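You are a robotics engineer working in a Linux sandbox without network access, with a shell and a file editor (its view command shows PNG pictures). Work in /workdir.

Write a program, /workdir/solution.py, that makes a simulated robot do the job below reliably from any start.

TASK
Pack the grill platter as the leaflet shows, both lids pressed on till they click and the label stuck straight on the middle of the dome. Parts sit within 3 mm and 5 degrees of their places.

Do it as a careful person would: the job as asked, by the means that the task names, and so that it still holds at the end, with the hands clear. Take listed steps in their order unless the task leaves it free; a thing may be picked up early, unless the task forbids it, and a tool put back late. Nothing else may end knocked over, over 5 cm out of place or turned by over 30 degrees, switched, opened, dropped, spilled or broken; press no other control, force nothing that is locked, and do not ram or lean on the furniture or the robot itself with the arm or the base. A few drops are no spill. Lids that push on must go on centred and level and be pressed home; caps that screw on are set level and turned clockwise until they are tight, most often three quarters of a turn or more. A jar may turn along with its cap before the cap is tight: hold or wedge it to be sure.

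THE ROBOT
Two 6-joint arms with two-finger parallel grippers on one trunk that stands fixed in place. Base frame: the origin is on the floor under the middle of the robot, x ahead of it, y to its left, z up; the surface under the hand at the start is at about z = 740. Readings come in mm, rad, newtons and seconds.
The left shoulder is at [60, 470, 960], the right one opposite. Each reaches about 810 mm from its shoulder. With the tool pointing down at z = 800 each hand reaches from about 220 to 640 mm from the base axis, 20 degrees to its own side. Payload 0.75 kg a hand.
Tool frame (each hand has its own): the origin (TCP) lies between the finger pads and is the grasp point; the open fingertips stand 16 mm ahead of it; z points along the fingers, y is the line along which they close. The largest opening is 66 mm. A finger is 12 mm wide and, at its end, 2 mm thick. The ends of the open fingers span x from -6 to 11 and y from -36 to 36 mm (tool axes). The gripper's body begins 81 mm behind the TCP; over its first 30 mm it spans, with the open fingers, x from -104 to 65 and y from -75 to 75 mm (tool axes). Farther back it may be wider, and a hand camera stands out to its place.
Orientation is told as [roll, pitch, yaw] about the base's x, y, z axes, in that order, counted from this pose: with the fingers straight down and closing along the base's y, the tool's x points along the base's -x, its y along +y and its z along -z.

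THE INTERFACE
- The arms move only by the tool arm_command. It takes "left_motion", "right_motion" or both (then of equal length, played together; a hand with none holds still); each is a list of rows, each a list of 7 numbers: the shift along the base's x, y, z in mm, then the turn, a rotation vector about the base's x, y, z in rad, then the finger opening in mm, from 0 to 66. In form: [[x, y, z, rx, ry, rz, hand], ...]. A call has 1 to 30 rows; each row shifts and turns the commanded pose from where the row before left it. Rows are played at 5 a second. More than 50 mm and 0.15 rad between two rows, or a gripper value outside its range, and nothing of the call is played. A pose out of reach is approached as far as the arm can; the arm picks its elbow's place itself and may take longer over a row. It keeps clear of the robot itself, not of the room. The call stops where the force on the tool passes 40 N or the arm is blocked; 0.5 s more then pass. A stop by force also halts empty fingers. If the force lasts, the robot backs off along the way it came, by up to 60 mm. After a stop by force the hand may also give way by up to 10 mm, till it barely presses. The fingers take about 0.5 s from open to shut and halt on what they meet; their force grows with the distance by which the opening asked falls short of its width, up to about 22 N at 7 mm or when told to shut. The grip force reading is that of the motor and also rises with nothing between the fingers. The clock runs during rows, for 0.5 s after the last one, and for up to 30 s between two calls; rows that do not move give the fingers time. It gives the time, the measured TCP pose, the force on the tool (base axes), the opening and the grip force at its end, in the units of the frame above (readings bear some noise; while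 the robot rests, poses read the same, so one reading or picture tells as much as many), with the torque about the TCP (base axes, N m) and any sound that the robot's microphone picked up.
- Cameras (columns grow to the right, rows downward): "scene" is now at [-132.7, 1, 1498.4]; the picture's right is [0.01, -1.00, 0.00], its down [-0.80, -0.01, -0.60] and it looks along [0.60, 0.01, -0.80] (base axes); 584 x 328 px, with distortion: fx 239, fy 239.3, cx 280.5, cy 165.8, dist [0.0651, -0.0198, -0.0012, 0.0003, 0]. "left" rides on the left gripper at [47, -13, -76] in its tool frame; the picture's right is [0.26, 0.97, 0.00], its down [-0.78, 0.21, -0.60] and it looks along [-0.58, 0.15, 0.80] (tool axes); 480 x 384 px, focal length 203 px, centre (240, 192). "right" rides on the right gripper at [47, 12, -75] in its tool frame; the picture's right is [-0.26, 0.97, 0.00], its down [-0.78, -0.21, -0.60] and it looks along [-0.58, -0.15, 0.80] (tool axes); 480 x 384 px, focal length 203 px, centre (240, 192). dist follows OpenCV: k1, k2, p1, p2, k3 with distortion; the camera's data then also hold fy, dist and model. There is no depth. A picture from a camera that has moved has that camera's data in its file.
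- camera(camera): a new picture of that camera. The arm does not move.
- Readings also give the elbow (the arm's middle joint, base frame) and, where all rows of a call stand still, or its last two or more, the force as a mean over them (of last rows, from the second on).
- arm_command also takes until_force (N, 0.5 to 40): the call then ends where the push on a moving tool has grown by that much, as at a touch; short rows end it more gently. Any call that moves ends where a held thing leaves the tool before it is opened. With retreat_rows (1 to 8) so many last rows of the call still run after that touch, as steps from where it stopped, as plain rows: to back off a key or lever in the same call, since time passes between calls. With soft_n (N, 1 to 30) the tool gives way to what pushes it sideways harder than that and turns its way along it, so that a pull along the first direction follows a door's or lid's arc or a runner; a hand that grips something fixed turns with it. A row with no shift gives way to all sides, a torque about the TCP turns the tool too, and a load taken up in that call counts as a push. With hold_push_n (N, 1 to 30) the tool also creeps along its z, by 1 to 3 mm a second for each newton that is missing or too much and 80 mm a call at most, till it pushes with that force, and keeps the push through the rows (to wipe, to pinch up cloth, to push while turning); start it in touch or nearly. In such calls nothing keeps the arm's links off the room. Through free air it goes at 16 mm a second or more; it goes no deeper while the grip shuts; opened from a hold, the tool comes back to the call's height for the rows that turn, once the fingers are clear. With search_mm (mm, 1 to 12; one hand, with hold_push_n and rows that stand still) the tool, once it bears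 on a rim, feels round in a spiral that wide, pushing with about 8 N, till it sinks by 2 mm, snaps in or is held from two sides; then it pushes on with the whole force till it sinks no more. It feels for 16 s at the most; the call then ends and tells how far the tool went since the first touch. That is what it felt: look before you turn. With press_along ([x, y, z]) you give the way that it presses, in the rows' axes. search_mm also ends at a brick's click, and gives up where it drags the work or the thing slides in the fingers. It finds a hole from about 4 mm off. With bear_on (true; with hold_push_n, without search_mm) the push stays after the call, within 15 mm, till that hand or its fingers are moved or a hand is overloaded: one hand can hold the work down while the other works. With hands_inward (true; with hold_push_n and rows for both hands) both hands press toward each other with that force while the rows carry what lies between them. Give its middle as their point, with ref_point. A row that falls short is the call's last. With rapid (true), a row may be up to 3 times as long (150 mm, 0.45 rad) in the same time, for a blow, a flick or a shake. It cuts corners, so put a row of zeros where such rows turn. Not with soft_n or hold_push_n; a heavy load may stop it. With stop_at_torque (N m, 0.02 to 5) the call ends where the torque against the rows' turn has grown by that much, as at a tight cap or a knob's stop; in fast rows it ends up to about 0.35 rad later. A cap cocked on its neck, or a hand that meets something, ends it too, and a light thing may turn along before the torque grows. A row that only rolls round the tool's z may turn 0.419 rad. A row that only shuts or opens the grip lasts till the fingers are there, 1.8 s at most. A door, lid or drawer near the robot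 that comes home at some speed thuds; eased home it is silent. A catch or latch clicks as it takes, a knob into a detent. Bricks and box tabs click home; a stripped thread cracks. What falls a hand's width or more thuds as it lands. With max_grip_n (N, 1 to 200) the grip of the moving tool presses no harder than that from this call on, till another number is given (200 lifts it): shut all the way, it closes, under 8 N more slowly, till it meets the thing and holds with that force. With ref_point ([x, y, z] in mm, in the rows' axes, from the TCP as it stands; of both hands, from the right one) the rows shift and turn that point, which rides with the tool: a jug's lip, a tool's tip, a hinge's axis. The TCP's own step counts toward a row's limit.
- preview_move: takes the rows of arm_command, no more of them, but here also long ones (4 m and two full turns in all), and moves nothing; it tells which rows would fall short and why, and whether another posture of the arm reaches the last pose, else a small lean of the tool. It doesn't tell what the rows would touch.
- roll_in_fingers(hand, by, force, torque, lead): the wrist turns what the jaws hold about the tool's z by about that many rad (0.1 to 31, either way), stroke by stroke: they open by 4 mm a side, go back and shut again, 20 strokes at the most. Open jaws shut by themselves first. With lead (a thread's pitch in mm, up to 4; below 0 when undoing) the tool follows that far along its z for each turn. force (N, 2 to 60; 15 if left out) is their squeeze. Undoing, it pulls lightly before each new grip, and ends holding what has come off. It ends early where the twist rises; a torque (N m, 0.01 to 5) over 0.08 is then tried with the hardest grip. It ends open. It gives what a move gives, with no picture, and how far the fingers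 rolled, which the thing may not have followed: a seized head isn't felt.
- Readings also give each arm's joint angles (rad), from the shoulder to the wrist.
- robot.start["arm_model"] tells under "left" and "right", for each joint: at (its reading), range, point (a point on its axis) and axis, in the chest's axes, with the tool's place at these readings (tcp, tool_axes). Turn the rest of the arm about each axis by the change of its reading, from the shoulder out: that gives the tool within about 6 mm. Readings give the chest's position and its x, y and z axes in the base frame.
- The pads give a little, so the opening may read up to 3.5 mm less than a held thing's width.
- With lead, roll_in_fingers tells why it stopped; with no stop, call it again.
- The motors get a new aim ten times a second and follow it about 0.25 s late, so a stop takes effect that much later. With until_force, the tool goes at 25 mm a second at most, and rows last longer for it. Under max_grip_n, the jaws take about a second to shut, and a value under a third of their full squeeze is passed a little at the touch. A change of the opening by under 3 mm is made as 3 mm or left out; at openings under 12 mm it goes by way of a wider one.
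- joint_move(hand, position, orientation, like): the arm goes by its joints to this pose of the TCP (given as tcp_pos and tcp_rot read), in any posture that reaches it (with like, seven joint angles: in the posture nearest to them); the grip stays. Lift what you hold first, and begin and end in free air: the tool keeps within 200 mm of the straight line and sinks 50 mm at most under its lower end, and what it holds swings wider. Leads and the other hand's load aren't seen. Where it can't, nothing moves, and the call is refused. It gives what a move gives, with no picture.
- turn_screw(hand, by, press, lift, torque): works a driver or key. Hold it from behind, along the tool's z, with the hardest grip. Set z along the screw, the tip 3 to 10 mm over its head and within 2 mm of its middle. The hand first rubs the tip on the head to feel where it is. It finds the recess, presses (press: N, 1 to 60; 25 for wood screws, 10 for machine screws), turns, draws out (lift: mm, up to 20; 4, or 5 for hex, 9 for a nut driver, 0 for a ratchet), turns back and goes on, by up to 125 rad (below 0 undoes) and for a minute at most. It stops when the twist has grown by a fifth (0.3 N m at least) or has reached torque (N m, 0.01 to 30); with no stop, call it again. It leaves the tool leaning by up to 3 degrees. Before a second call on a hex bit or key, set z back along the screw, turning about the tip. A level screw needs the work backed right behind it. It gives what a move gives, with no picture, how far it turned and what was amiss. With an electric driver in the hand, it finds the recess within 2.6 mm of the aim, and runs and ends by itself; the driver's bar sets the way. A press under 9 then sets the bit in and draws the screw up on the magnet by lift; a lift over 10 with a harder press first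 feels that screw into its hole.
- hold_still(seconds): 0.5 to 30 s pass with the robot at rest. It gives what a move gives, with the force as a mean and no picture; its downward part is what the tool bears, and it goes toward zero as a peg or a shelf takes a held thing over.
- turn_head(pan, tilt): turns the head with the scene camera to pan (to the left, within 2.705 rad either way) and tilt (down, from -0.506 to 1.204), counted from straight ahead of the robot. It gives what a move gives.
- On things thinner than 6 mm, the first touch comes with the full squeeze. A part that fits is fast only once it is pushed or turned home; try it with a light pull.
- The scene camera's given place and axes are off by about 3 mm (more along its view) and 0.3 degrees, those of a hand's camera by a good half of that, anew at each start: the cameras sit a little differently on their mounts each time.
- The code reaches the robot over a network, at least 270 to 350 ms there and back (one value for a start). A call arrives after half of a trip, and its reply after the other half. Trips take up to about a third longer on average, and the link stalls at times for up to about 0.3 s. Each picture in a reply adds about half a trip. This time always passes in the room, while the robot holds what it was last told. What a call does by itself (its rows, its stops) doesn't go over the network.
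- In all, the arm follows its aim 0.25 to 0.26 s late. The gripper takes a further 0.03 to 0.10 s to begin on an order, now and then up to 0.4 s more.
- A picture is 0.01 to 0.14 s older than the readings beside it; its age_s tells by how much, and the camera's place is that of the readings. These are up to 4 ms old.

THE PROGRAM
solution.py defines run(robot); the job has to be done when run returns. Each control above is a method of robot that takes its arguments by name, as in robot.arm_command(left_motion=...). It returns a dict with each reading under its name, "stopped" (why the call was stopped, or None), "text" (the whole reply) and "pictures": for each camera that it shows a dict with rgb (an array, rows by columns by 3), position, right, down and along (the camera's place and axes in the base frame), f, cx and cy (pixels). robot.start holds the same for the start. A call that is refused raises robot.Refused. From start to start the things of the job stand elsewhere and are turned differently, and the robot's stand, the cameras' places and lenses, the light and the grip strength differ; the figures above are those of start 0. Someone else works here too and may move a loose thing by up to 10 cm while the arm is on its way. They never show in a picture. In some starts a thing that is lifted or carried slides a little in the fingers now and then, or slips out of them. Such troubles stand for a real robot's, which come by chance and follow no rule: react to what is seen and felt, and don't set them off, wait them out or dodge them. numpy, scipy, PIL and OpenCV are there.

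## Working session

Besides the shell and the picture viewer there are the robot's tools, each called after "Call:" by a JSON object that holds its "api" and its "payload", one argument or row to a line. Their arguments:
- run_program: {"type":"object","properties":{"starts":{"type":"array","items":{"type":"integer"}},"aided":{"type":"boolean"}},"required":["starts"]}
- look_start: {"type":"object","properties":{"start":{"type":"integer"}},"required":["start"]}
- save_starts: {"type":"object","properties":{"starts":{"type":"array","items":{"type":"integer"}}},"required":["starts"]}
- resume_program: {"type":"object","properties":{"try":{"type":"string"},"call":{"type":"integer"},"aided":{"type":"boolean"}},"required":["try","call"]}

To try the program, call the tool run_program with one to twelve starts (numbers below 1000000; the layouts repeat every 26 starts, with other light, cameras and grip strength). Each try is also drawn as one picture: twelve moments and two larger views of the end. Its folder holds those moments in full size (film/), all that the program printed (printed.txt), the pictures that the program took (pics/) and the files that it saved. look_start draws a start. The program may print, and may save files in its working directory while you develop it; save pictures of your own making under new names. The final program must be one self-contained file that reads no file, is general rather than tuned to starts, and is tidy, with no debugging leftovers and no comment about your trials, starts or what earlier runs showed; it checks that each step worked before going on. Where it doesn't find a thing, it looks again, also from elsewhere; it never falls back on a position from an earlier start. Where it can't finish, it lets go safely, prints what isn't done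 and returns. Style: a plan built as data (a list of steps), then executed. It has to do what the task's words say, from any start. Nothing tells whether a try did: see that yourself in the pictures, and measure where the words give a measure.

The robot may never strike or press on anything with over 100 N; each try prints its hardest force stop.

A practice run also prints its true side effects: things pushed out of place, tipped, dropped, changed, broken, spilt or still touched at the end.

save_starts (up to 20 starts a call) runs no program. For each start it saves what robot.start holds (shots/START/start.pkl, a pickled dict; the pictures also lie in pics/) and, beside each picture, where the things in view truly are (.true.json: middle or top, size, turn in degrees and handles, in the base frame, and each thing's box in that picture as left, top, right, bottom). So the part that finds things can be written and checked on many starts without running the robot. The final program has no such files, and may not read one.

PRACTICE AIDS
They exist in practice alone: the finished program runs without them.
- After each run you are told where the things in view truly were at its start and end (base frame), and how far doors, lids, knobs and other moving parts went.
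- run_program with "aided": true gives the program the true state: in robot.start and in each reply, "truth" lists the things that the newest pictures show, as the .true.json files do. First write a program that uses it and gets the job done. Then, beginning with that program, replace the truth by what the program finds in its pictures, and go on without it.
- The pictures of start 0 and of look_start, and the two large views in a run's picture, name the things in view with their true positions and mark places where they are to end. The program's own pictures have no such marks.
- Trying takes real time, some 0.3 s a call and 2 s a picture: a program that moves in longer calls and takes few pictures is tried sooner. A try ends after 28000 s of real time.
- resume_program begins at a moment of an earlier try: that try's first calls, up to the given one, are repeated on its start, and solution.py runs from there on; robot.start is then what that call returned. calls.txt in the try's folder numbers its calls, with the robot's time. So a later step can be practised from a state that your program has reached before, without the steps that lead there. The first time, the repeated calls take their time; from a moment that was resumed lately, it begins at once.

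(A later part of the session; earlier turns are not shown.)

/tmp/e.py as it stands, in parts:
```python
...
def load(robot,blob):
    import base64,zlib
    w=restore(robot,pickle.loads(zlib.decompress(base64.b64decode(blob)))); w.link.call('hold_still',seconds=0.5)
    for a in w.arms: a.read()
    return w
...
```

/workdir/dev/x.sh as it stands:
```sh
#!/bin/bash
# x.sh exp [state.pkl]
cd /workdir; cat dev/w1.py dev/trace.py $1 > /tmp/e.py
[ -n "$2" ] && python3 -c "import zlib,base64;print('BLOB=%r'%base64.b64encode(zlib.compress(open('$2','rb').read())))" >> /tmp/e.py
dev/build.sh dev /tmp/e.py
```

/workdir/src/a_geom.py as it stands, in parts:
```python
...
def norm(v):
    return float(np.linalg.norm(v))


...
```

View /workdir/runs/043_start109/film.png

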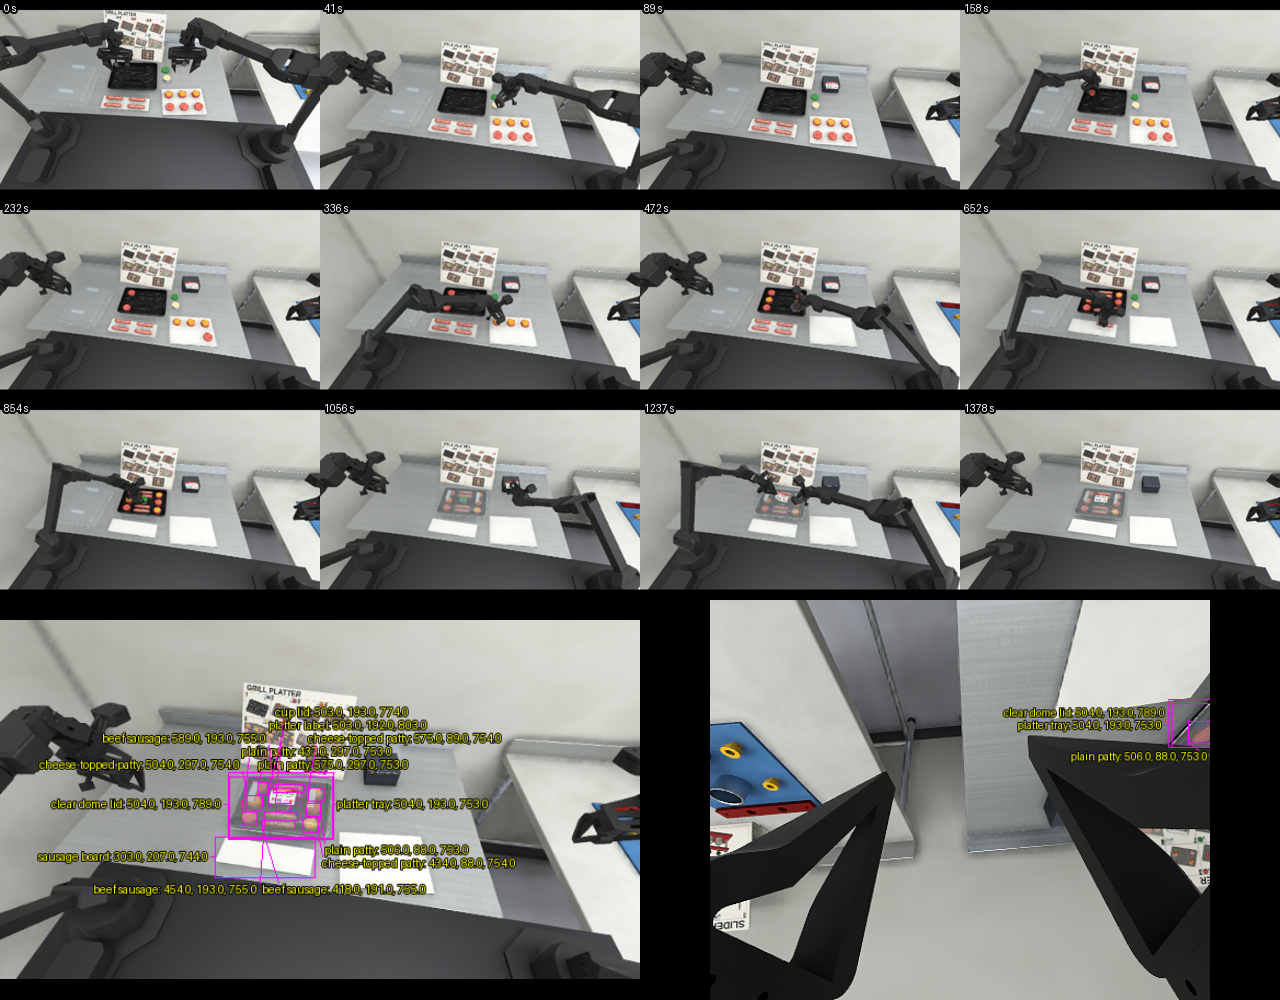

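```bash
cd /workdir
dev/x.sh dev/none.py; cat dev/sa.py; cat dev/none.py
```

```text
2375 solution.py
# believed and true offsets of the packed sausages (along, across) at some states
exec(open('/workdir/dev/fl.py').read())
for a in sys.argv[1:]:
  for d in sorted(glob.glob('/workdir/runs/'+a)):
    log=pickle.load(open(d+'/log.pkl','rb')); o=d.split('/')[-1].ljust(12)
    if not os.path.exists(d+'/state14.pkl'): continue
    st=pickle.load(open(d+'/state14.pkl','rb')); tr=[e[2]['truth'] for e in log[:st['at']] if e[2].get('truth') and any(t['name']=='platter tray' for t in e[2]['truth'])][-1]
    tray=[t for t in tr if t['name']=='platter tray'][0]; pat=[t for t in tr if 'sausage' in t['name'] and 'beef' in t['name']]
    for f in('state13','state14'):
        w=restore(FakeRobot(log[0][2]),pickle.load(open(d+'/%s.pkl'%f,'rb'))); L=sorted([apply(inv(w.the('tray').pose),s.place) for s in w.all('sausage')],key=lambda p:-p[1]); o+=' | '+' '.join('%4.1f'%p[0] for p in L)
    L=sorted([apply(inv(tpose(tray)),t['centre']) for t in pat],key=lambda p:-p[1]); print(o,'| true',' '.join('%4.1f'%p[0] for p in L),sorted({t['size'][0] for t in pat}))
```

Call:
{"api": "run_program", "payload": {
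  "starts": [101,103,107,109],
  "aided": true
}}

```text
start 101: the program ran to its end; ended at 1305 s after 523 calls; force stops 0; side effects: none; picture: runs/044_start101/film.png
truly, at the start (base frame, mm): platter tray middle [516.0, 201.0, 753.0], turned -94.0 degrees; plain patty middle [303.0, -47.0, 757.0], turned -93.0 degrees; cheese-topped patty middle [393.0, -51.0, 758.0], turned -93.0 degrees; plain patty middle [299.0, -132.0, 757.0], turned -93.0 degrees; cheese-topped patty middle [389.0, -136.0, 758.0], turned -93.0 degrees; plain patty middle [295.0, -217.0, 757.0], turned -93.0 degrees; cheese-topped patty middle [385.0, -221.0, 758.0], turned -93.0 degrees; beef sausage middle [277.0, 286.0, 759.0], turned -88.0 degrees; beef sausage middle [282.0, 146.0, 759.0], turned -88.0 degrees; beef sausage middle [327.0, 288.0, 759.0], turned -88.0 degrees; beef sausage middle [332.0, 148.0, 759.0], turned -88.0 degrees; butter cup middle [511.0, -16.0, 756.0], turned -82.0 degrees; platter label middle [557.0, -146.0, 815.0], turned -90.0 degrees; cup lid middle [621.0, -29.0, 745.0], turned -124.0 degrees; clear dome lid middle [539.0, 554.0, 771.0], turned -8.0 degrees; patty board middle [344.0, -134.0, 744.0], turned -93.0 degrees
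truly, at the end (base frame, mm): platter tray middle [514.0, 202.0, 753.0], turned -94.0 degrees; plain patty middle [592.0, 300.0, 753.0], turned -94.0 degrees; cheese-topped patty middle [522.0, 306.0, 754.0], turned -94.0 degrees; plain patty middle [451.0, 310.0, 753.0], turned 85.0 degrees; cheese-topped patty middle [577.0, 93.0, 754.0], turned -94.0 degrees; plain patty middle [507.0, 99.0, 753.0], turned 87.0 degrees; cheese-topped patty middle [436.0, 103.0, 754.0], turned -3.0 degrees; beef sausage middle [601.0, 195.0, 755.0], turned -94.0 degrees; beef sausage middle [565.0, 198.0, 755.0], turned -94.0 degrees; beef sausage middle [429.0, 208.0, 755.0], turned -94.0 degrees; beef sausage middle [464.0, 206.0, 755.0], turned -94.0 degrees; platter label middle [514.0, 203.0, 803.0], turned -93.0 degrees; cup lid middle [513.0, 202.0, 774.0], turned -119.0 degrees; clear dome lid middle [514.0, 202.0, 789.0], turned -94.0 degrees; sausage board middle [304.0, 217.0, 744.0], turned -88.0 degrees
Trying to pack a cheese patty: the cheese patty isn't where it should be
The label is 0.5 mm and 0.6 degrees off its place.
The platter is packed.

start 103: the program ran to its end; ended at 1234 s after 509 calls; force stops 0; side effects: none; picture: runs/044_start103/film.png
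truly, at the start (base frame, mm): platter tray middle [504.0, 202.0, 753.0], turned -92.0 degrees; plain patty middle [312.0, -49.0, 757.0], turned -91.0 degrees; cheese-topped patty middle [402.0, -51.0, 758.0], turned -91.0 degrees; plain patty middle [310.0, -134.0, 757.0], turned -91.0 degrees; cheese-topped patty middle [400.0, -136.0, 758.0], turned -91.0 degrees; plain patty middle [308.0, -219.0, 757.0], turned -91.0 degrees; cheese-topped patty middle [398.0, -221.0, 758.0], turned -91.0 degrees; beef sausage middle [278.0, 277.0, 759.0], turned -89.0 degrees; beef sausage middle [279.0, 137.0, 759.0], turned -89.0 degrees; beef sausage middle [328.0, 277.0, 759.0], turned -89.0 degrees; beef sausage middle [329.0, 137.0, 759.0], turned -89.0 degrees; butter cup middle [508.0, -10.0, 756.0], turned -97.0 degrees; platter label middle [583.0, -137.0, 815.0], turned -118.0 degrees; cup lid middle [581.0, -8.0, 745.0], turned -89.0 degrees; clear dome lid middle [432.0, 557.0, 771.0], turned 12.0 degrees; patty board middle [355.0, -135.0, 744.0], turned -91.0 degrees
truly, at the end (base frame, mm): platter tray middle [502.0, 202.0, 753.0], turned -92.0 degrees; plain patty middle [575.0, 302.0, 753.0], turned 87.0 degrees; cheese-topped patty middle [504.0, 305.0, 754.0], turned -91.0 degrees; plain patty middle [434.0, 309.0, 753.0], turned 87.0 degrees; cheese-topped patty middle [568.0, 95.0, 754.0], turned -93.0 degrees; plain patty middle [498.0, 98.0, 753.0], turned 87.0 degrees; cheese-topped patty middle [427.0, 100.0, 754.0], turned -1.0 degrees; beef sausage middle [588.0, 198.0, 755.0], turned -92.0 degrees; beef sausage middle [551.0, 200.0, 755.0], turned -92.0 degrees; beef sausage middle [415.0, 204.0, 755.0], turned -92.0 degrees; beef sausage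 middle [451.0, 203.0, 755.0], turned -92.0 degrees; platter label middle [503.0, 202.0, 803.0], turned -92.0 degrees; cup lid middle [502.0, 201.0, 774.0], turned -98.0 degrees; clear dome lid middle [502.0, 202.0, 789.0], turned 88.0 degrees; sausage board middle [304.0, 207.0, 744.0], turned -89.0 degrees
The label is 1.6 mm and 0.5 degrees off its place.
The platter is packed.

start 107: the program ran to its end; ended at 1565 s after 609 calls; force stops 0; side effects: none; picture: runs/044_start107/film.png
truly, at the start (base frame, mm): platter tray middle [541.0, 189.0, 753.0], turned -92.0 degrees; plain patty middle [339.0, -58.0, 757.0], turned -86.0 degrees; cheese-topped patty middle [429.0, -52.0, 758.0], turned -86.0 degrees; plain patty middle [345.0, -143.0, 757.0], turned -86.0 degrees; cheese-topped patty middle [435.0, -137.0, 758.0], turned -86.0 degrees; plain patty middle [351.0, -228.0, 757.0], turned -86.0 degrees; cheese-topped patty middle [441.0, -222.0, 758.0], turned -86.0 degrees; beef sausage middle [322.0, 308.0, 759.0], turned -94.0 degrees; beef sausage middle [312.0, 168.0, 759.0], turned -94.0 degrees; beef sausage middle [372.0, 304.0, 759.0], turned -94.0 degrees; beef sausage middle [362.0, 165.0, 759.0], turned -94.0 degrees; butter cup middle [540.0, -30.0, 756.0], turned -94.0 degrees; platter label middle [607.0, -144.0, 815.0], turned -103.0 degrees; cup lid middle [614.0, -35.0, 745.0], turned -90.0 degrees; clear dome lid middle [470.0, 532.0, 771.0], turned -1.0 degrees; patty board middle [390.0, -140.0, 744.0], turned -86.0 degrees
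truly, at the end (base frame, mm): platter tray middle [542.0, 190.0, 753.0], turned -92.0 degrees; plain patty middle [616.0, 292.0, 753.0], turned -92.0 degrees; cheese-topped patty middle [547.0, 294.0, 754.0], turned -92.0 degrees; plain patty middle [476.0, 297.0, 753.0], turned 88.0 degrees; cheese-topped patty middle [609.0, 82.0, 754.0], turned -91.0 degrees; plain patty middle [539.0, 85.0, 753.0], turned 87.0 degrees; cheese-topped patty middle [468.0, 88.0, 754.0], turned -1.0 degrees; beef sausage middle [629.0, 187.0, 755.0], turned -91.0 degrees; beef sausage middle [592.0, 188.0, 755.0], turned -92.0 degrees; beef sausage middle [456.0, 192.0, 755.0], turned -92.0 degrees; beef sausage middle [491.0, 191.0, 755.0], turned -92.0 degrees; platter label middle [541.0, 188.0, 803.0], turned -91.0 degrees; cup lid middle [543.0, 189.0, 774.0], turned -97.0 degrees; clear dome lid middle [542.0, 190.0, 789.0], turned -92.0 degrees; sausage board middle [342.0, 236.0, 744.0], turned -94.0 degrees
Trying to pack a plain patty: the plain patty isn't where it should be
Trying to pack a cheese patty: the left arm was stopped: stopped in row 8 (left hand): the held thing left the tool; the commanded pose is now the measured one
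Trying to close the butter cup: the cup lid didn't come between the fingers
The label is 1.9 mm and 0.7 degrees off its place.
The platter is packed.

start 109: the program ran to its end; ended at 1277 s after 529 calls; force stops 0; side effects: none; picture: runs/044_start109/film.png
truly, at the start (base frame, mm): platter tray middle [521.0, 183.0, 753.0], turned -88.0 degrees; plain patty middle [288.0, -64.0, 757.0], turned -85.0 degrees; cheese-topped patty middle [378.0, -57.0, 758.0], turned -85.0 degrees; plain patty middle [295.0, -149.0, 757.0], turned -85.0 degrees; cheese-topped patty middle [385.0, -142.0, 758.0], turned -85.0 degrees; plain patty middle [302.0, -234.0, 757.0], turned -85.0 degrees; cheese-topped patty middle [392.0, -226.0, 758.0], turned -85.0 degrees; beef sausage middle [279.0, 278.0, 759.0], turned -91.0 degrees; beef sausage middle [277.0, 138.0, 759.0], turned -91.0 degrees; beef sausage middle [329.0, 277.0, 759.0], turned -91.0 degrees; beef sausage middle [327.0, 137.0, 759.0], turned -91.0 degrees; butter cup middle [505.0, -42.0, 756.0], turned -99.0 degrees; platter label middle [667.0, -144.0, 815.0], turned -86.0 degrees; cup lid middle [600.0, -32.0, 745.0], turned -105.0 degrees; clear dome lid middle [439.0, 558.0, 771.0], turned -2.0 degrees; sausage board middle [303.0, 207.0, 744.0], turned -91.0 degrees
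truly, at the end (base frame, mm): platter tray middle [523.0, 183.0, 753.0], turned -88.0 degrees; plain patty middle [590.0, 289.0, 753.0], turned 92.0 degrees; cheese-topped patty middle [520.0, 286.0, 754.0], turned -88.0 degrees; plain patty middle [450.0, 284.0, 753.0], turned 91.0 degrees; cheese-topped patty middle [597.0, 80.0, 754.0], turned -88.0 degrees; plain patty middle [527.0, 78.0, 753.0], turned 91.0 degrees; cheese-topped patty middle [455.0, 76.0, 754.0], turned 3.0 degrees; beef sausage middle [608.0, 186.0, 755.0], turned -88.0 degrees; beef sausage middle [573.0, 184.0, 755.0], turned -88.0 degrees; beef sausage middle [436.0, 181.0, 755.0], turned -88.0 degrees; beef sausage middle [471.0, 181.0, 755.0], turned -88.0 degrees; platter label middle [522.0, 183.0, 803.0], turned -88.0 degrees; cup lid middle [522.0, 183.0, 774.0], turned -118.0 degrees; clear dome lid middle [523.0, 183.0, 789.0], turned -88.0 degrees; sausage board middle [303.0, 207.0, 744.0], turned -91.0 degrees
The label is 1.0 mm and 0.2 degrees off its place.
The platter is packed.
```

```bash
cd /workdir; grep -v -e ' look ' runs/044_start107/trace.txt | grep -n -B22 -A14 "cup lid didn't" | cut -c1-200; echo; head -c 1500 runs/043_start109/calls.txt
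```

```text
149-    321 ease [ -3.9  -0.8  -4.3] -> [  0.2  -0.8   0.8] 0.6deg
150-    323 ease [  0.3  -0.7  -8.3] -> [ -1.3  -0.1  -1.1] 0.3deg
151-    324 ease [ -1.3  -0.1   0.0] -> [ -0.6  -0.1  -0.4] 0.6deg
152-    325 ease [ -0.6  -0.1  -1.5] -> [ -1.9   0.2  -1.6] 0.8deg
153-    326 ease [ -1.9   0.2  -1.6] -> [ -1.1  -0.8  -1.4] 0.8deg
154-329 SET butter cup off [  0.4   0.9   0.0] truth [ -6.3  -5.9] z[744.0, 776.0] yaw -107 tilt 0 | tray truth [ -6.9  -6.0] 
155-329 STEP 12 close the butter cup t 814.2
156-329 DRAG right [621.5 -28.0 740.0] [-90.0   0.0   0.0] tilt 44
157-    335 ease [ -0.0  -1.3 -11.8] -> [ -0.3   0.4   1.6] 0.3deg
158-    336 press 2.5 miss [  0.9   1.6   1.8] F [ -2.8  -2.9   3.9] clicks 0 
159-    341 ease [ -1.3   1.0  -7.9] -> [ -0.2  -0.7  -0.5] 0.6deg
160-    342 press 2.5 miss [  0.6   1.9   1.5] F [ -1.0  -0.9   3.2] clicks 0 
161-    347 ease [ -0.0  -0.6  -7.0] -> [  0.1   0.1  -0.8] 0.5deg
162-    348 press 2.5 miss [  1.3   1.2   0.9] F [ -0.5  -0.7   3.6] clicks 0 
163-   went [-81.5  -0.5  -0.1] truth [ -9.0  -5.5] z[740.0, 751.0] yaw -90 tilt 0
164-351 PICK left cup lid [540.0 -28.5 739.9] tilt 37 stretch 0.937
165-    359 ease [  0.5   3.1   0.0] -> [ -2.1   3.1  -5.2] 0.7deg
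166-    360 ease [ -2.1   3.1   0.0] -> [ -3.2   3.5  -6.3] 1.2deg
167-    361 ease [ -3.2   3.5 -26.6] -> [ -1.7   0.5  -6.7] 2.4deg
168-    362 ease [ -1.7   0.5  -6.7] -> [  0.7   0.2   3.6] 0.7deg
169-    363 ease [  0.7   0.2   3.6] -> [ -2.3   3.5  -5.8] 0.8deg
170-    364 ease [ -2.3   3.5  -5.8] -> [ -1.7   1.8  -4.3] 1.1deg
171:TROUBLE the cup lid didn't come between the fingers
172-   371 found cup lid [538.2 -26.4 740.0] 0 truth [ -7.2  -7.6] z[740.0, 751.0] yaw -90 tilt 0
173-375 PICK left cup lid [539.7 -28.5 740.0] tilt 37 stretch 0.937
174-    383 ease [  1.1   0.6 -17.6] -> [  0.2  -0.6  -0.9] 0.7deg
175-   held gap 55.8 [ -0.7  -0.1   0.9] [  0.2  -0.3   0.2] truth [ -8.3  -6.1] z[767.0, 779.0] yaw -90 tilt 0
176-    392 ease [  1.7   2.1   0.0] -> [ -2.1   0.6  -1.6] 0.9deg
177-    393 ease [ -2.1   0.6   0.0] -> [ -2.4   0.8  -0.9] 0.8deg
178-    394 ease [ -2.4   0.8   0.0] -> [ -1.2   1.6  -1.7] 0.4deg
179-    395 ease [ -1.2   1.6   0.0] -> [ -1.8   1.7  -0.8] 0.4deg
180-    397 ease [ -1.8   1.4  -4.2] -> [ -2.1  -0.1  -1.5] 0.5deg
181-    398 ease [ -2.1  -0.1   0.0] -> [ -0.9   0.6  -0.2] 0.3deg
182-    399 ease [ -0.9   0.6   0.0] -> [ -0.9   0.7  -0.2] 0.2deg
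183-    400 ease [ -0.9   0.7   0.0] -> [ -1.2   0.9  -0.6] 0.4deg
184-    402 ease [ -1.2   1.2   0.0] -> [ -1.5   0.8  -0.3] 0.4deg
185-    403 ease [ -1.5   0.8   0.0] -> [ -0.9   0.8  -0.1] 0.3deg

1 5.7 s arm_command
2 12.1 s arm_command
3 13.5 s turn_head
4 13.7 s camera
5 25.1 s arm_command
6 25.4 s camera
7 29.1 s arm_command
8 29.3 s camera
9 35.3 s arm_command
10 41.1 s arm_command
11 41.4 s camera
12 45.0 s arm_command
13 45.3 s camera
14 52.5 s arm_command
15 53.7 s arm_command
16 60.7 s arm_command
17 62.1 s arm_command
18 62.4 s camera
19 65.3 s arm_command
20 65.6 s camera
21 68.0 s arm_command
22 70.0 s arm_command
23 72.0 s arm_command
24 74.3 s arm_command
25 75.3 s arm_command
26 78.2 s arm_command
27 79.1 s arm_command
28 86.0 s arm_command
29 87.6 s arm_command
30 88.8 s turn_head
31 89.1 s camera
32 100.0 s arm_command
33 100.2 s camera
34 101.0 s camera
35 107.5 s arm_command
36 114.3 s arm_command
37 116.1 s arm_command
38 116.4 s camera
39 119.3 s arm_command
40 119.6 s camera
41 121.9 s arm_command
42 124.1 s arm_command
43 126.1 s arm_command
44 128.1 s arm_command
45 130.5 s arm_command
46 133.3 s arm_command
47 133.6 s camera
48 140.9 s arm_command
49 146.5 s arm_command
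50 146.8 s camera
51 149.6 s arm_command
52 149.9 s camera
53 152.2 s arm_command
54 154.2 s arm_command
55 156.2 s arm_command
56 158.2 s arm_command
57 160.2 s arm_command
58 161.6 s arm_command
59 164.2 s arm_command
60 164.4 s camera
61 171.6 s arm_command
62 173.2 s arm_command
63 173.4 s camera
64 176.3 s arm_command
65 176.6 s camera
66 179.1 s arm_command
67 181.0 s arm_command
68 183.5 s arm_command
69 186.1 s arm_command
70 186.3 s camera
71 193.6 s arm_command
72 200.
```

```bash
cd /workdir; ls runs/043_start109/pics | head -30 | tr '\n' ' '; python3 - <<'E'
import cv2,glob,numpy as np
f=sorted(glob.glob('/workdir/runs/043_start109/pics/*.png'))
sc=[x for x in f if 'scene' in x]; print(sc)
lf=[x for x in f if 'left' in x or 'right' in x][:14]; print([x.split('/')[-1] for x in lf])
a=np.hstack([cv2.resize(cv2.imread(x)[40:240,130:430],None,fx=1.6,fy=1.6) for x in sc[-3:]])
b=[cv2.resize(cv2.imread(x)[::-1,::-1],(360,288)) for x in lf[4:12]]
b=np.vstack([np.hstack(b[:4]),np.hstack(b[4:8])])
W=max(a.shape[1],b.shape[1]); cv2.imwrite('pics/m.png',np.vstack([np.pad(x,((0,0),(0,W-x.shape[1]),(0,0))) for x in(a,b)]))
E
```

```text
000_left.json 000_left.png 000_right.json 000_right.png 000_scene.json 000_scene.png 006_scene.json 006_scene.png 009_left.json 009_left.png 011_left.json 011_left.png 016_right.json 016_right.png 018_right.json 018_right.png 025_left.json 025_left.png 027_left.json 027_left.png 041_scene.json 041_scene.png 044_right.json 044_right.png 045_right.json 045_right.png 051_left.json 051_left.png 053_left.json 053_left.png ['/workdir/runs/043_start109/pics/000_scene.png', '/workdir/runs/043_start109/pics/006_scene.png', '/workdir/runs/043_start109/pics/041_scene.png']
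['000_left.png', '000_right.png', '009_left.png', '011_left.png', '016_right.png', '018_right.png', '025_left.png', '027_left.png', '044_right.png', '045_right.png', '051_left.png', '053_left.png', '062_left.png', '066_left.png']
```

View /workdir/pics/m.png

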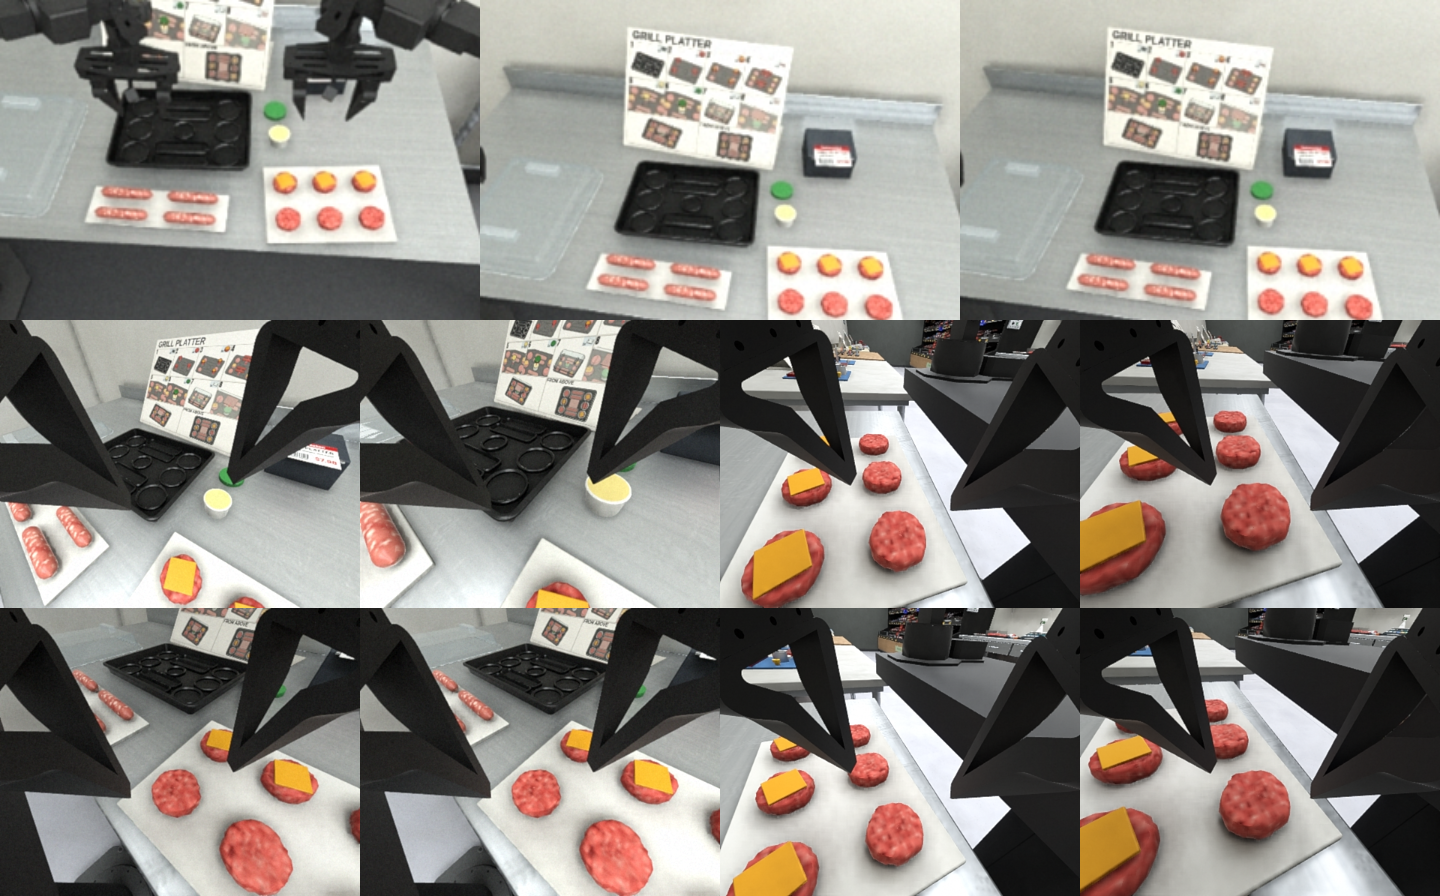

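```bash
cd /workdir; ls runs/043_start109/film | tr '\n' ' '; python3 - <<'E'
import cv2,glob,numpy as np
f=sorted(glob.glob('/workdir/runs/043_start109/film/*.png')); print([cv2.imread(x).shape for x in f][:2])
b=[]
for x in f[2:12]:
    im=cv2.imread(x); h,w=im.shape[:2]; c=cv2.resize(im[int(h*.38):int(h*.72),int(w*.33):int(w*.58)],(300,230),interpolation=cv2.INTER_CUBIC); 
    c[:,::50]=(0,255,255); c[::50]=(0,255,255); b.append(c)
cv2.imwrite('pics/m.png',np.vstack([np.hstack(b[:5]),np.hstack(b[5:10])]))
E
python3 - <<'E'
import pickle,glob,numpy as np
# largest tray jumps in aided runs, and whether a program step could have done it
for d in sorted(glob.glob('/workdir/runs/0[34][0-9]_*')):
    try: log=pickle.load(open(d+'/log.pkl','rb'))
    except Exception: continue
    if d.split('/')[-1][:3] in('042',) or len(log)<400: continue
    P=[(i,np.array(t['centre'][:2])) for i,e in enumerate(log) for t in (e[2].get('truth') or []) if t['name']=='platter tray']
    J=[(a[0],b[0],np.round(b[1]-a[1],1).tolist()) for a,b in zip(P,P[1:]) if np.linalg.norm(b[1]-a[1])>4]
    if J: print(d.split('/')[-1],J)
E
```

```text
00_0s.png 01_41s.png 02_89s.png 03_158s.png 04_232s.png 05_336s.png 06_472s.png 07_652s.png 08_854s.png 09_1056s.png 10_1237s.png 11_1378s.png [(400, 640, 3), (400, 640, 3)]
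035_start4 [(545, 546, [-4.0, 3.0])]
040_start21 [(490, 491, [-4.0, 3.0]), (514, 515, [-4.0, 3.0]), (531, 532, [-4.0, 4.0])]
040_start4 [(459, 460, [-6.0, 5.0])]
```

View /workdir/pics/m.png

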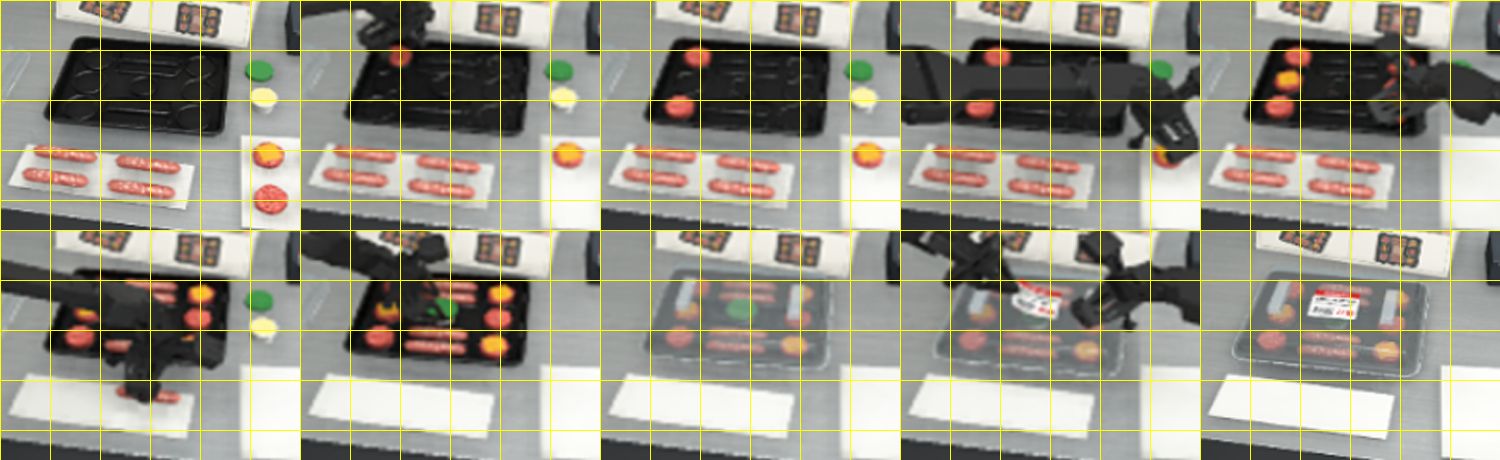

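```bash
cd /workdir; python3 - <<'E'
import cv2,glob,numpy as np
f=sorted(glob.glob('/workdir/runs/043_start101/pics/*.png'),key=lambda x:int(x.split('/')[-1].split('_')[0]))
n=[x.split('/')[-1][:-4] for x in f]; sc=[i for i,x in enumerate(n) if 'scene' in x]; print([n[i] for i in sc])
i=sc[-2]; sel=f[i-4:sc[-1]+6]; print([x.split('/')[-1] for x in sel])
b=[]
for x in sel[:15]:
    im=cv2.imread(x); im=im[60:220,200:400] if 'scene' in x else im[::-1,::-1]
    im=cv2.resize(im,(300,240)); cv2.putText(im,x.split('/')[-1][:-4],(3,14),0,.5,(0,255,255)); b.append(im)
b+=[b[0]*0]*(-len(b)%5)
cv2.imwrite('pics/m.png',np.vstack([np.hstack(b[k:k+5]) for k in range(0,len(b),5)]))
E
grep -h -A12 "PICK.*cup lid" runs/04[0-4]*/trace.txt | grep -e PICK -e held | cut -c1-110 | paste - - | awk '{print $3,$6,$7,$8,$9,$10,$11,$12,"|",$15,$16,$17,$18,$19,$20,$21,$22,$23,$24,$25}' | head -50
```

```text
['000_scene', '006_scene', '089_scene', '354_scene', '381_scene']
['324_right.png', '331_right.png', '336_left.png', '338_left.png', '354_scene.png', '357_right.png', '358_right.png', '363_left.png', '365_left.png', '381_scene.png', '384_right.png', '385_right.png', '390_left.png', '392_left.png', '398_left.png']
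left [522.3 4.2 740.0] tilt 27 stretch 0.930 | 56.0 [ -0.9 -0.3 -0.1] [ 0.6 -0.9 -0.0] truth [
left [520.8 -23.5 739.9] tilt 32 stretch 0.935 | 56.2 [ -0.9 -0.1 -0.7] [ 0.4 -0.5 0.1] truth [
right [645.4 -61.2 740.0] tilt 41 stretch 0.955 | 56.0 [ -2.0 -0.0 -1.1] [ 0.6 0.1 -0.1] truth [
left [300.5 105.3 747.6] tilt 8 stretch 0.683 | 55.7 [ 0.9 -0.1 2.6] [ 0.1 -1.4 0.5] truth [
left [503.6 -1.8 739.9] tilt 27 stretch 0.915 | 56.1 [ -0.5 -0.1 0.1] [ 0.5 -0.4 -0.1] truth [
right [583.9 -113.3 740.0] tilt 21 stretch 0.926 | 55.7 [ 0.2 0.3 1.4] [ -0.1 -1.3 -0.0] truth [
left [313.5 14.9 747.4] tilt 9 stretch 0.818 | 56.1 [ -0.1 -0.1 0.2] [ -1.4 -1.9 0.0] truth [
left [536.8 7.3 740.0] tilt 37 stretch 0.936 | 55.7 [ 1.5 -0.0 1.0] [ 0.7 -0.6 -0.0] truth [
left [479.0 -16.0 740.0] tilt 27 stretch 0.909 | 56.0 [ 0.6 -0.2 1.1] [ -0.1 -0.5 -0.0] truth [
left [495.5 213.8 769.1] tilt 9 stretch 0.793 | 56.3 [ -1.3 -1.1 -0.8] [ 6.7 -9.6 0.4] truth [
left [501.4 -10.2 740.0] tilt 27 stretch 0.922 | 55.9 [ 2.6 -0.3 2.6] [ 0.5 -2.1 -0.1] truth [
left [532.4 -27.1 740.0] tilt 37 stretch 0.926 | 55.9 [ 0.0 -0.1 0.6] [ -0.2 0.4 -0.0] truth [
right [616.8 -127.9 740.0] tilt 44 stretch 0.858 | 55.7 [ 0.3 0.1 1.9] [ -0.2 -0.1 -0.1] truth [
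left [524.1 -32.1 740.0] tilt 37 stretch 0.929 | 55.9 [ -1.8 -0.0 -0.5] [ -0.5 -0.8 0.0] truth [
left [542.1 6.7 739.9] tilt 32 stretch 0.924 | 55.6 [ -0.1 -0.2 0.7] [ 0.3 -0.5 -0.0] truth [
left [495.2 220.0 769.3] tilt 9 stretch 0.780 | 56.2 [ -2.3 -0.4 -1.0] [ 0.6 -10.0 0.3] truth [
left [498.5 -8.9 740.0] tilt 27 stretch 0.917 | 55.9 [ 0.0 -0.2 1.0] [ -0.2 -1.1 -0.1] truth [
left [511.1 -4.1 740.0] tilt 27 stretch 0.926 | 55.9 [ -0.3 -0.3 1.5] [ 0.1 -0.6 -0.1] truth [
left [538.2 -22.1 739.9] tilt 37 stretch 0.930 | 55.8 [ 1.4 -0.2 -0.4] [ -0.1 0.0 -0.1] truth [
left [508.0 -26.0 739.9] tilt 32 stretch 0.923 | 55.6 [ -0.4 -0.1 0.3] [ -0.9 0.0 0.1] truth [
right [643.6 -212.3 740.0] tilt 37 stretch 0.915 | right cup lid [646.0 -189.3 740.0] tilt 37 stretch 0.912 
55.9 0.1 0.5] [ -0.2 -0.1 0.0] truth | 5.7] z[774.0, 785.0] yaw -101 tilt 0 322 PICK left cup
55.5 -0.2 0.2] [ -0.2 -0.8 -0.3] truth | -2.9] z[773.0, 785.0] yaw -84 tilt 0 428 PICK right cup
56.0 0.0 -0.5] [ -0.0 -0.3 -0.0] truth | -1.4] z[778.0, 790.0] yaw -120 tilt 1 396 PICK left cup
55.6 -0.1 0.3] [ 0.0 0.4 0.3] truth | -1.7] z[774.0, 785.0] yaw -116 tilt 0 337 PICK left cup
55.8 -0.2 0.5] [ -0.1 -0.3 0.1] truth | 0.3] z[772.0, 783.0] yaw -89 tilt 0 255 PICK left cup
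55.4 -0.2 -0.1] [ 0.4 0.2 0.1] truth | 1.5] z[772.0, 784.0] yaw -93 tilt 1 299 PICK left cup
55.9 -0.2 1.0] [ -0.4 0.3 0.1] truth | -5.2] z[770.0, 782.0] yaw -100 tilt 0 269 PICK left cup
55.8 -0.1 0.1] [ 0.2 0.1 -0.0] truth | 1.0] z[769.0, 780.0] yaw -85 tilt 0 358 PICK right cup
55.7 0.0 -0.3] [ -0.4 -0.6 0.1] truth | 4.8] z[771.0, 782.0] yaw -103 tilt 0 TROUBLE the right arm
right [630.7 -179.7 740.0] tilt 37 stretch 0.880 | 55.5 [ 0.1 0.1 1.0] [ 0.2 1.1 0.3] truth [
left [522.5 -27.0 740.0] tilt 32 stretch 0.940 | 56.0 [ -1.9 0.2 -0.3] [ -1.7 0.5 0.0] truth [
left stopped: the held thing left the tool | right cup lid [615.6 -131.1 739.9] tilt 44 stretch 0.885 
55.8 -0.1 0.6] [ 0.0 0.9 -0.2] truth | 4.7] z[769.0, 780.0] yaw -66 tilt 0 TROUBLE the right arm
right [620.6 -129.7 740.0] tilt 44 stretch 0.862 | 55.8 [ -0.1 0.0 1.6] [ 0.2 0.7 0.1] truth [
left [547.5 10.4 739.9] tilt 32 stretch 0.926 | 55.7 [ -0.9 -0.1 0.6] [ -0.1 0.5 0.1] truth [
left stopped: the held thing left the tool | left cup lid [545.0 19.2 740.0] tilt 32 stretch 0.921 
56.0 -0.2 0.3] [ 0.1 0.8 0.1] truth | -2.8] z[773.0, 784.0] yaw -102 tilt 0 327 PICK left cup
55.8 0.1 1.4] [ 0.9 -0.4 -0.0] truth | -3.3] z[770.0, 782.0] yaw -124 tilt 0 307 PICK left cup
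55.8 -0.2 0.9] [ 0.0 -0.3 0.2] truth | -0.8] z[776.0, 788.0] yaw -88 tilt 1 351 PICK left cup
left [539.7 -28.5 740.0] tilt 37 stretch 0.937 | 55.8 [ -0.7 -0.1 0.9] [ 0.2 -0.3 0.2] truth [
left [520.1 -33.8 740.0] tilt 37 stretch 0.926 | 55.9 [ 3.0 0.1 1.6] [ -0.1 0.4 0.1] truth [
```

View /workdir/pics/m.png

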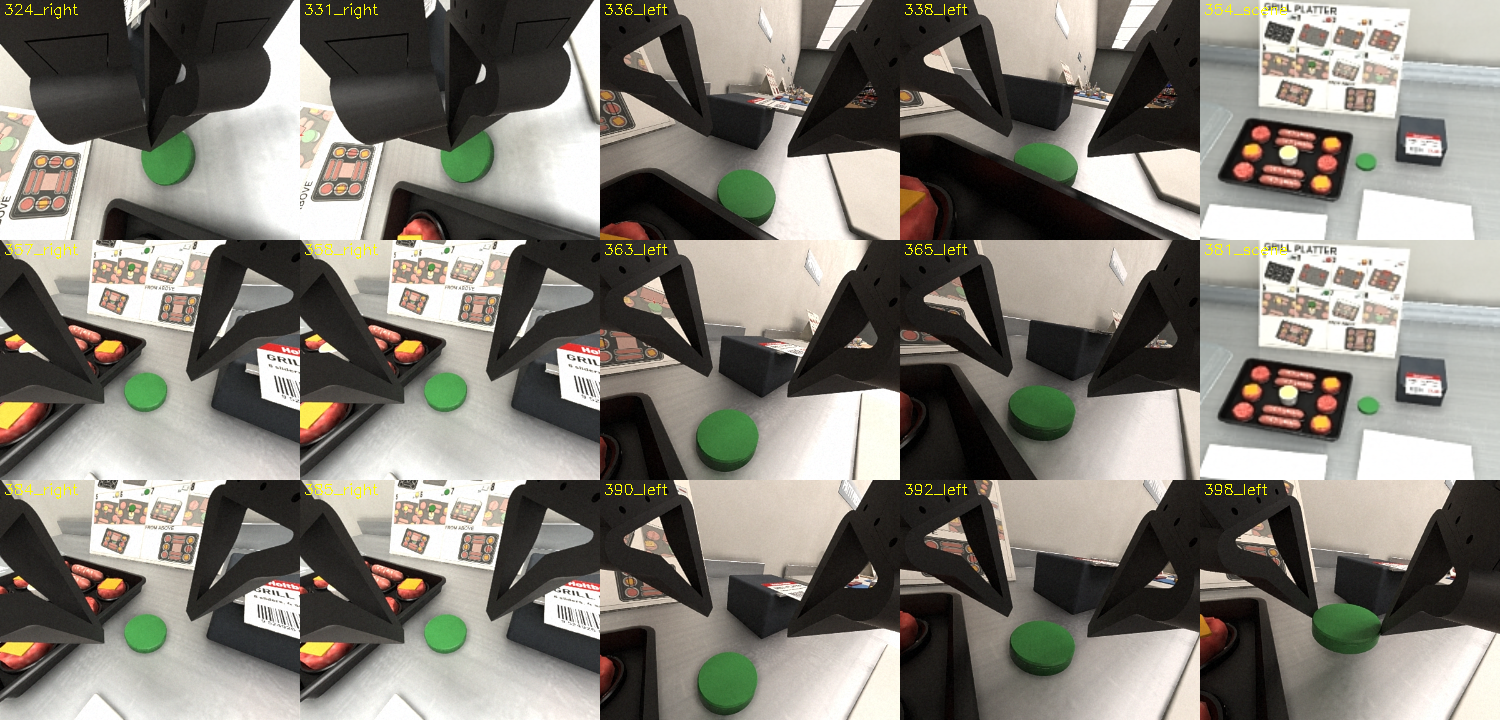

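```bash
cd /workdir; grep -v -e ' look ' -e ' ease ' runs/042_start56/trace.txt | sed -n '/STEP 11/,$p' | cut -c1-190 | head -60; python3 - <<'E'
import pickle
log=pickle.load(open('/workdir/runs/042_start56/log.pkl','rb'))
for i,e in enumerate(log):
    if e[0]=='joint_move': print(i,{k:([round(x,2) for x in v] if isinstance(v,list) else v) for k,v in e[1].items()},log[i-1][2].get('right_joint angles'),str(e[2].get('text'))[:100])
E
```

```text
339 STEP 11 put the butter cup in the middle t 776.7
339 PICK right butter cup [521.6 -144.2 740.0] tilt 47 stretch 0.748
   held gap 48.2 [  0.2   0.2   1.3] [ -0.9   0.0  -0.1] truth [ -1.6   0.4] z[771.0, 803.0] yaw -85 tilt 0
356 DROPPED butter cup row 21 of 41 truth [ -3.8 -40.7] z[749.0, 804.0] yaw -89 tilt 26
TROUBLE the right arm was stopped: the held thing left the tool
   363 found butter cup [535.9 -39.3 743.6] 0 truth [-22.9  11.3] z[749.0, 804.0] yaw -89 tilt 26
366 PICK left butter cup [514.3 -24.1 760.6] tilt 14 stretch 1.070
   held gap 48.2 [  6.0   4.4  -9.1] [ -8.1  22.7   7.1] truth [  0.1  -4.1] z[785.0, 840.0] yaw -91 tilt 26
390 PICK left butter cup [514.5 -25.4 761.0] tilt 32 stretch 0.934
TROUBLE the butter cup isn't where it should be
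   398 found butter cup [537.7 -39.7 743.6] 0 truth [-22.7  11.7] z[749.0, 804.0] yaw -92 tilt 25
401 PICK left butter cup [515.4 -24.7 760.4] tilt 13 stretch 1.070
   held gap 48.2 [  2.6   4.0  -9.4] [ -6.8  21.5   6.9] truth [ -1.0  -2.8] z[778.0, 833.0] yaw -92 tilt 26
425 PICK left butter cup [516.5 -25.8 760.7] tilt 32 stretch 0.937
TROUBLE the butter cup isn't where it should be
   433 found butter cup [539.3 -39.2 743.6] 0 truth [-22.3  11.2] z[749.0, 803.0] yaw -93 tilt 23
436 PICK left butter cup [517.4 -25.5 759.9] tilt 15 stretch 1.059
   held gap 47.9 [  5.9   3.8  -6.2] [ -6.4  20.1   6.2] truth [ -1.2  -1.2] z[777.0, 831.0] yaw -93 tilt 23
461 SET butter cup off [ -0.1   0.3   0.0] truth [ -3.6   3.7] z[744.0, 776.0] yaw -108 tilt 0 | tray truth [ -3.7   3.0] 
461 STEP 12 close the butter cup t 1100.8
461 PICK right cup lid [615.6 -131.1 739.9] tilt 44 stretch 0.885
   held gap 55.8 [  1.5  -0.1   0.6] [  0.0   0.9  -0.2] truth [ -0.2   4.7] z[769.0, 780.0] yaw -66 tilt 0
477 DROPPED cup lid row 2 of 34 truth [ 19.3 -28.4] z[740.0, 751.0] yaw -66 tilt 0
TROUBLE the right arm was stopped: the held thing left the tool
   484 found cup lid [624.6 -130.3 740.0] 0 truth [ -3.6   5.3] z[740.0, 751.0] yaw -66 tilt 0
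488 PICK right cup lid [620.6 -129.7 740.0] tilt 44 stretch 0.862
   held gap 55.8 [ -0.1   0.0   1.6] [  0.2   0.7   0.1] truth [ -0.8   4.6] z[774.0, 786.0] yaw -66 tilt 1
508 SET cup lid off [ -0.5   0.3   0.8] truth [ -2.5   2.0] z[769.0, 780.0] yaw -62 tilt 0 | tray truth [ -3.8   1.5] 
508 PRESS_HOME t 1218.5
    518 press 2 miss [  3.3  -0.7   0.9] F [ -6.9   4.9   4.4] clicks 0 
    519 press 5 miss [  3.6  -1.1   2.4] F [ -7.0   5.0  11.0] clicks 1 
520 STEP 13 check the packing t 1252.0
526 STEP 14 close the dome t 1271.1
526 PICK left dome [429.5 465.1 740.0] tilt 0 stretch 0.451
   held gap 22.7 [ -0.1   1.0   2.0] [ -0.6  -0.7   0.7] truth [ -5.4   2.7] z[771.0, 834.0] yaw -2 tilt 0
544 DROPPED dome row 20 of 30 truth [-41.2  71.3] z[742.0, 844.0] yaw -67 tilt 6
TROUBLE the left arm was stopped: the held thing left the tool
TROUBLE the dome can't be made out
   557 found dome [506.3 101.7 758.5] 94 truth [-59.3  82.3] z[742.0, 844.0] yaw -67 tilt 6
559 PICK left dome [507.8  94.8 767.1] tilt 1 stretch 0.866
TROUBLE the dome let the fingers shut to 0 mm
   574 found dome [506.2 101.6 758.5] 94 truth [-59.2  82.4] z[742.0, 844.0] yaw -67 tilt 6
576 PICK left dome [508.0  94.2 767.5] tilt 0 stretch 0.868
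TROUBLE the dome let the fingers shut to 0 mm
   592 found dome [506.3 101.8 758.5] 94 truth [-59.3  82.2] z[742.0, 844.0] yaw -67 tilt 6
594 PICK left dome [508.0  93.8 768.1] tilt 1 stretch 0.868
TROUBLE the dome let the fingers shut to 0 mm
   608 found dome [506.5 101.9 758.5] 94 truth [-59.5  82.1] z[742.0, 844.0] yaw -67 tilt 6
610 PICK left dome [508.3  95.0 767.2] tilt 1 stretch 0.870
TROUBLE the dome let the fingers shut to 0 mm
380 {'hand': 'left', 'position': [602.01, 85.3, 880.53], 'orientation': [0.09, -1.09, -0.91], 'like': [0.55, 0.73, 0.0, 1.44, -1.13, -0.25, 0.95]} [-0.091, -0.726, 0.0, 2.227, 0.105, 1.332, -0.267] None
415 {'hand': 'left', 'position': [599.36, 85.93, 875.22], 'orientation': [0.11, -1.06, -0.92], 'like': [0.56, 0.73, 0.0, 1.45, -1.13, -0.22, 0.95]} [-0.089, -0.714, 0.0, 2.211, 0.099, 1.34, -0.257] None
```

```bash
cd /workdir; for s in 54 55 57 65 53; do echo == $s; grep -v -e ' look ' -e ' ease ' runs/042_start$s/trace.txt | grep -A5 DROPPED | tail -6 | cut -c1-150; done; python3 - <<'E'
import cv2,glob,numpy as np
b=[]
for s in (54,55,57,65,53):
    f=sorted(glob.glob('/workdir/runs/042_start%d/pics/*.png'%s),key=lambda x:int(x.split('/')[-1].split('_')[0]))
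    h=[x for x in f if 'scene' not in x][-1]; c=[x for x in f if 'scene' in x][-1]
    b.append(np.vstack([cv2.resize(cv2.imread(h)[::-1,::-1],(300,240)),cv2.resize(cv2.imread(c)[100:240,190:370],(300,240))]))
cv2.imwrite('pics/m.png',np.hstack(b))
E
```

```text
== 54
280 DROPPED sausage row 8 of 22 truth [-59.1  33.0] z[744.0, 767.0] yaw -86 tilt 0
TROUBLE the left arm was stopped: the held thing left the tool
   296 found sausage [638.2 -330.9 740.0] 79 truth [-251.2 486.9] z[766.0, 789.0] yaw -87 tilt 0
297 PICK left sausage [330.8 166.8 748.0] tilt 7 stretch 0.649
   held gap 22.5 [  0.3   0.1  -0.7] [ -0.5   0.4  -0.1] truth [ -3.4  -0.1] z[781.0, 804.0] yaw -87 tilt 0
316 SET sausage off [ -0.4   0.5   0.0] truth [ -4.2   2.0] z[744.0, 767.0] yaw -87 tilt 0 | tray truth [ -4.0   1.5] 
== 55
254 DROPPED sausage row 8 of 28 truth [-16.5  45.5] z[744.0, 767.0] yaw -90 tilt 0
TROUBLE the left arm was stopped: the held thing left the tool
   264 found sausage [411.8 146.3 740.0] 86 truth [ -5.8  -4.3] z[740.0, 763.0] yaw -93 tilt 0
264 PICK left sausage [368.7 167.4 748.0] tilt 17 stretch 0.626
   held gap 22.7 [ -1.0  -0.1  -0.9] [ -0.3   0.2   0.1] truth [ -7.0  -4.4] z[782.0, 806.0] yaw -94 tilt 0
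290 SET sausage off [ -0.1   0.6   0.0] truth [ -5.4  -5.9] z[744.0, 767.0] yaw -92 tilt 0 | tray truth [ -4.9  -4.4] 
== 57
255 DROPPED sausage row 6 of 25 truth [-38.3  -3.9] z[735.0, 768.0] yaw -88 tilt 144
TROUBLE the left arm was stopped: the held thing left the tool
   261 found sausage [396.1 120.2 740.0] 91 truth [ -2.1  -0.2] z[735.0, 768.0] yaw -88 tilt 144
261 PICK left sausage [333.9 137.7 748.0] tilt 11 stretch 0.650
   held gap 22.5 [  0.2  -0.1   1.0] [  0.5  -0.7  -0.3] truth [ -6.8  -1.6] z[780.0, 804.0] yaw -91 tilt 0
282 SET sausage off [ -0.5   1.0   0.0] truth [ -6.6   0.7] z[744.0, 767.0] yaw -88 tilt 0 | tray truth [ -6.4   1.0] 
== 65
278 DROPPED sausage row 8 of 26 truth [-15.0  65.2] z[744.0, 767.0] yaw -91 tilt 0
TROUBLE the left arm was stopped: the held thing left the tool
   292 found sausage [412.7  87.2 740.0] 88 truth [ -0.7  -2.2] z[740.0, 763.0] yaw -92 tilt 0
293 PICK left sausage [361.4  97.8 740.0] tilt 22 stretch 0.918
   held gap 22.7 [  2.3  -0.0  -3.7] [  0.8  -0.8   0.7] truth [  0.9  -3.0] z[782.0, 807.0] yaw -92 tilt 3
321 SET sausage off [  0.4   0.2  -0.0] truth [ -0.0  -4.6] z[744.0, 767.0] yaw 89 tilt 0 | tray truth [  0.1  -3.9] 
== 53
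379 DROPPED cup lid row 6 of 27 truth [ -6.4 -52.4] z[736.0, 792.0] yaw -73 tilt 47
TROUBLE the left arm was stopped: the held thing left the tool
   386 found cup lid [547.8  28.0 740.0] 0 truth [-15.8   3.0] z[736.0, 792.0] yaw -73 tilt 47
389 DRAG right [540.7  35.0 738.8] [-84.6 -30.8   0.0] tilt 37
TROUBLE the cup lid isn't where it should be
   401 found cup lid [547.8  28.0 740.0] 0 truth [-15.8   3.0] z[736.0, 792.0] yaw -73 tilt 47
```

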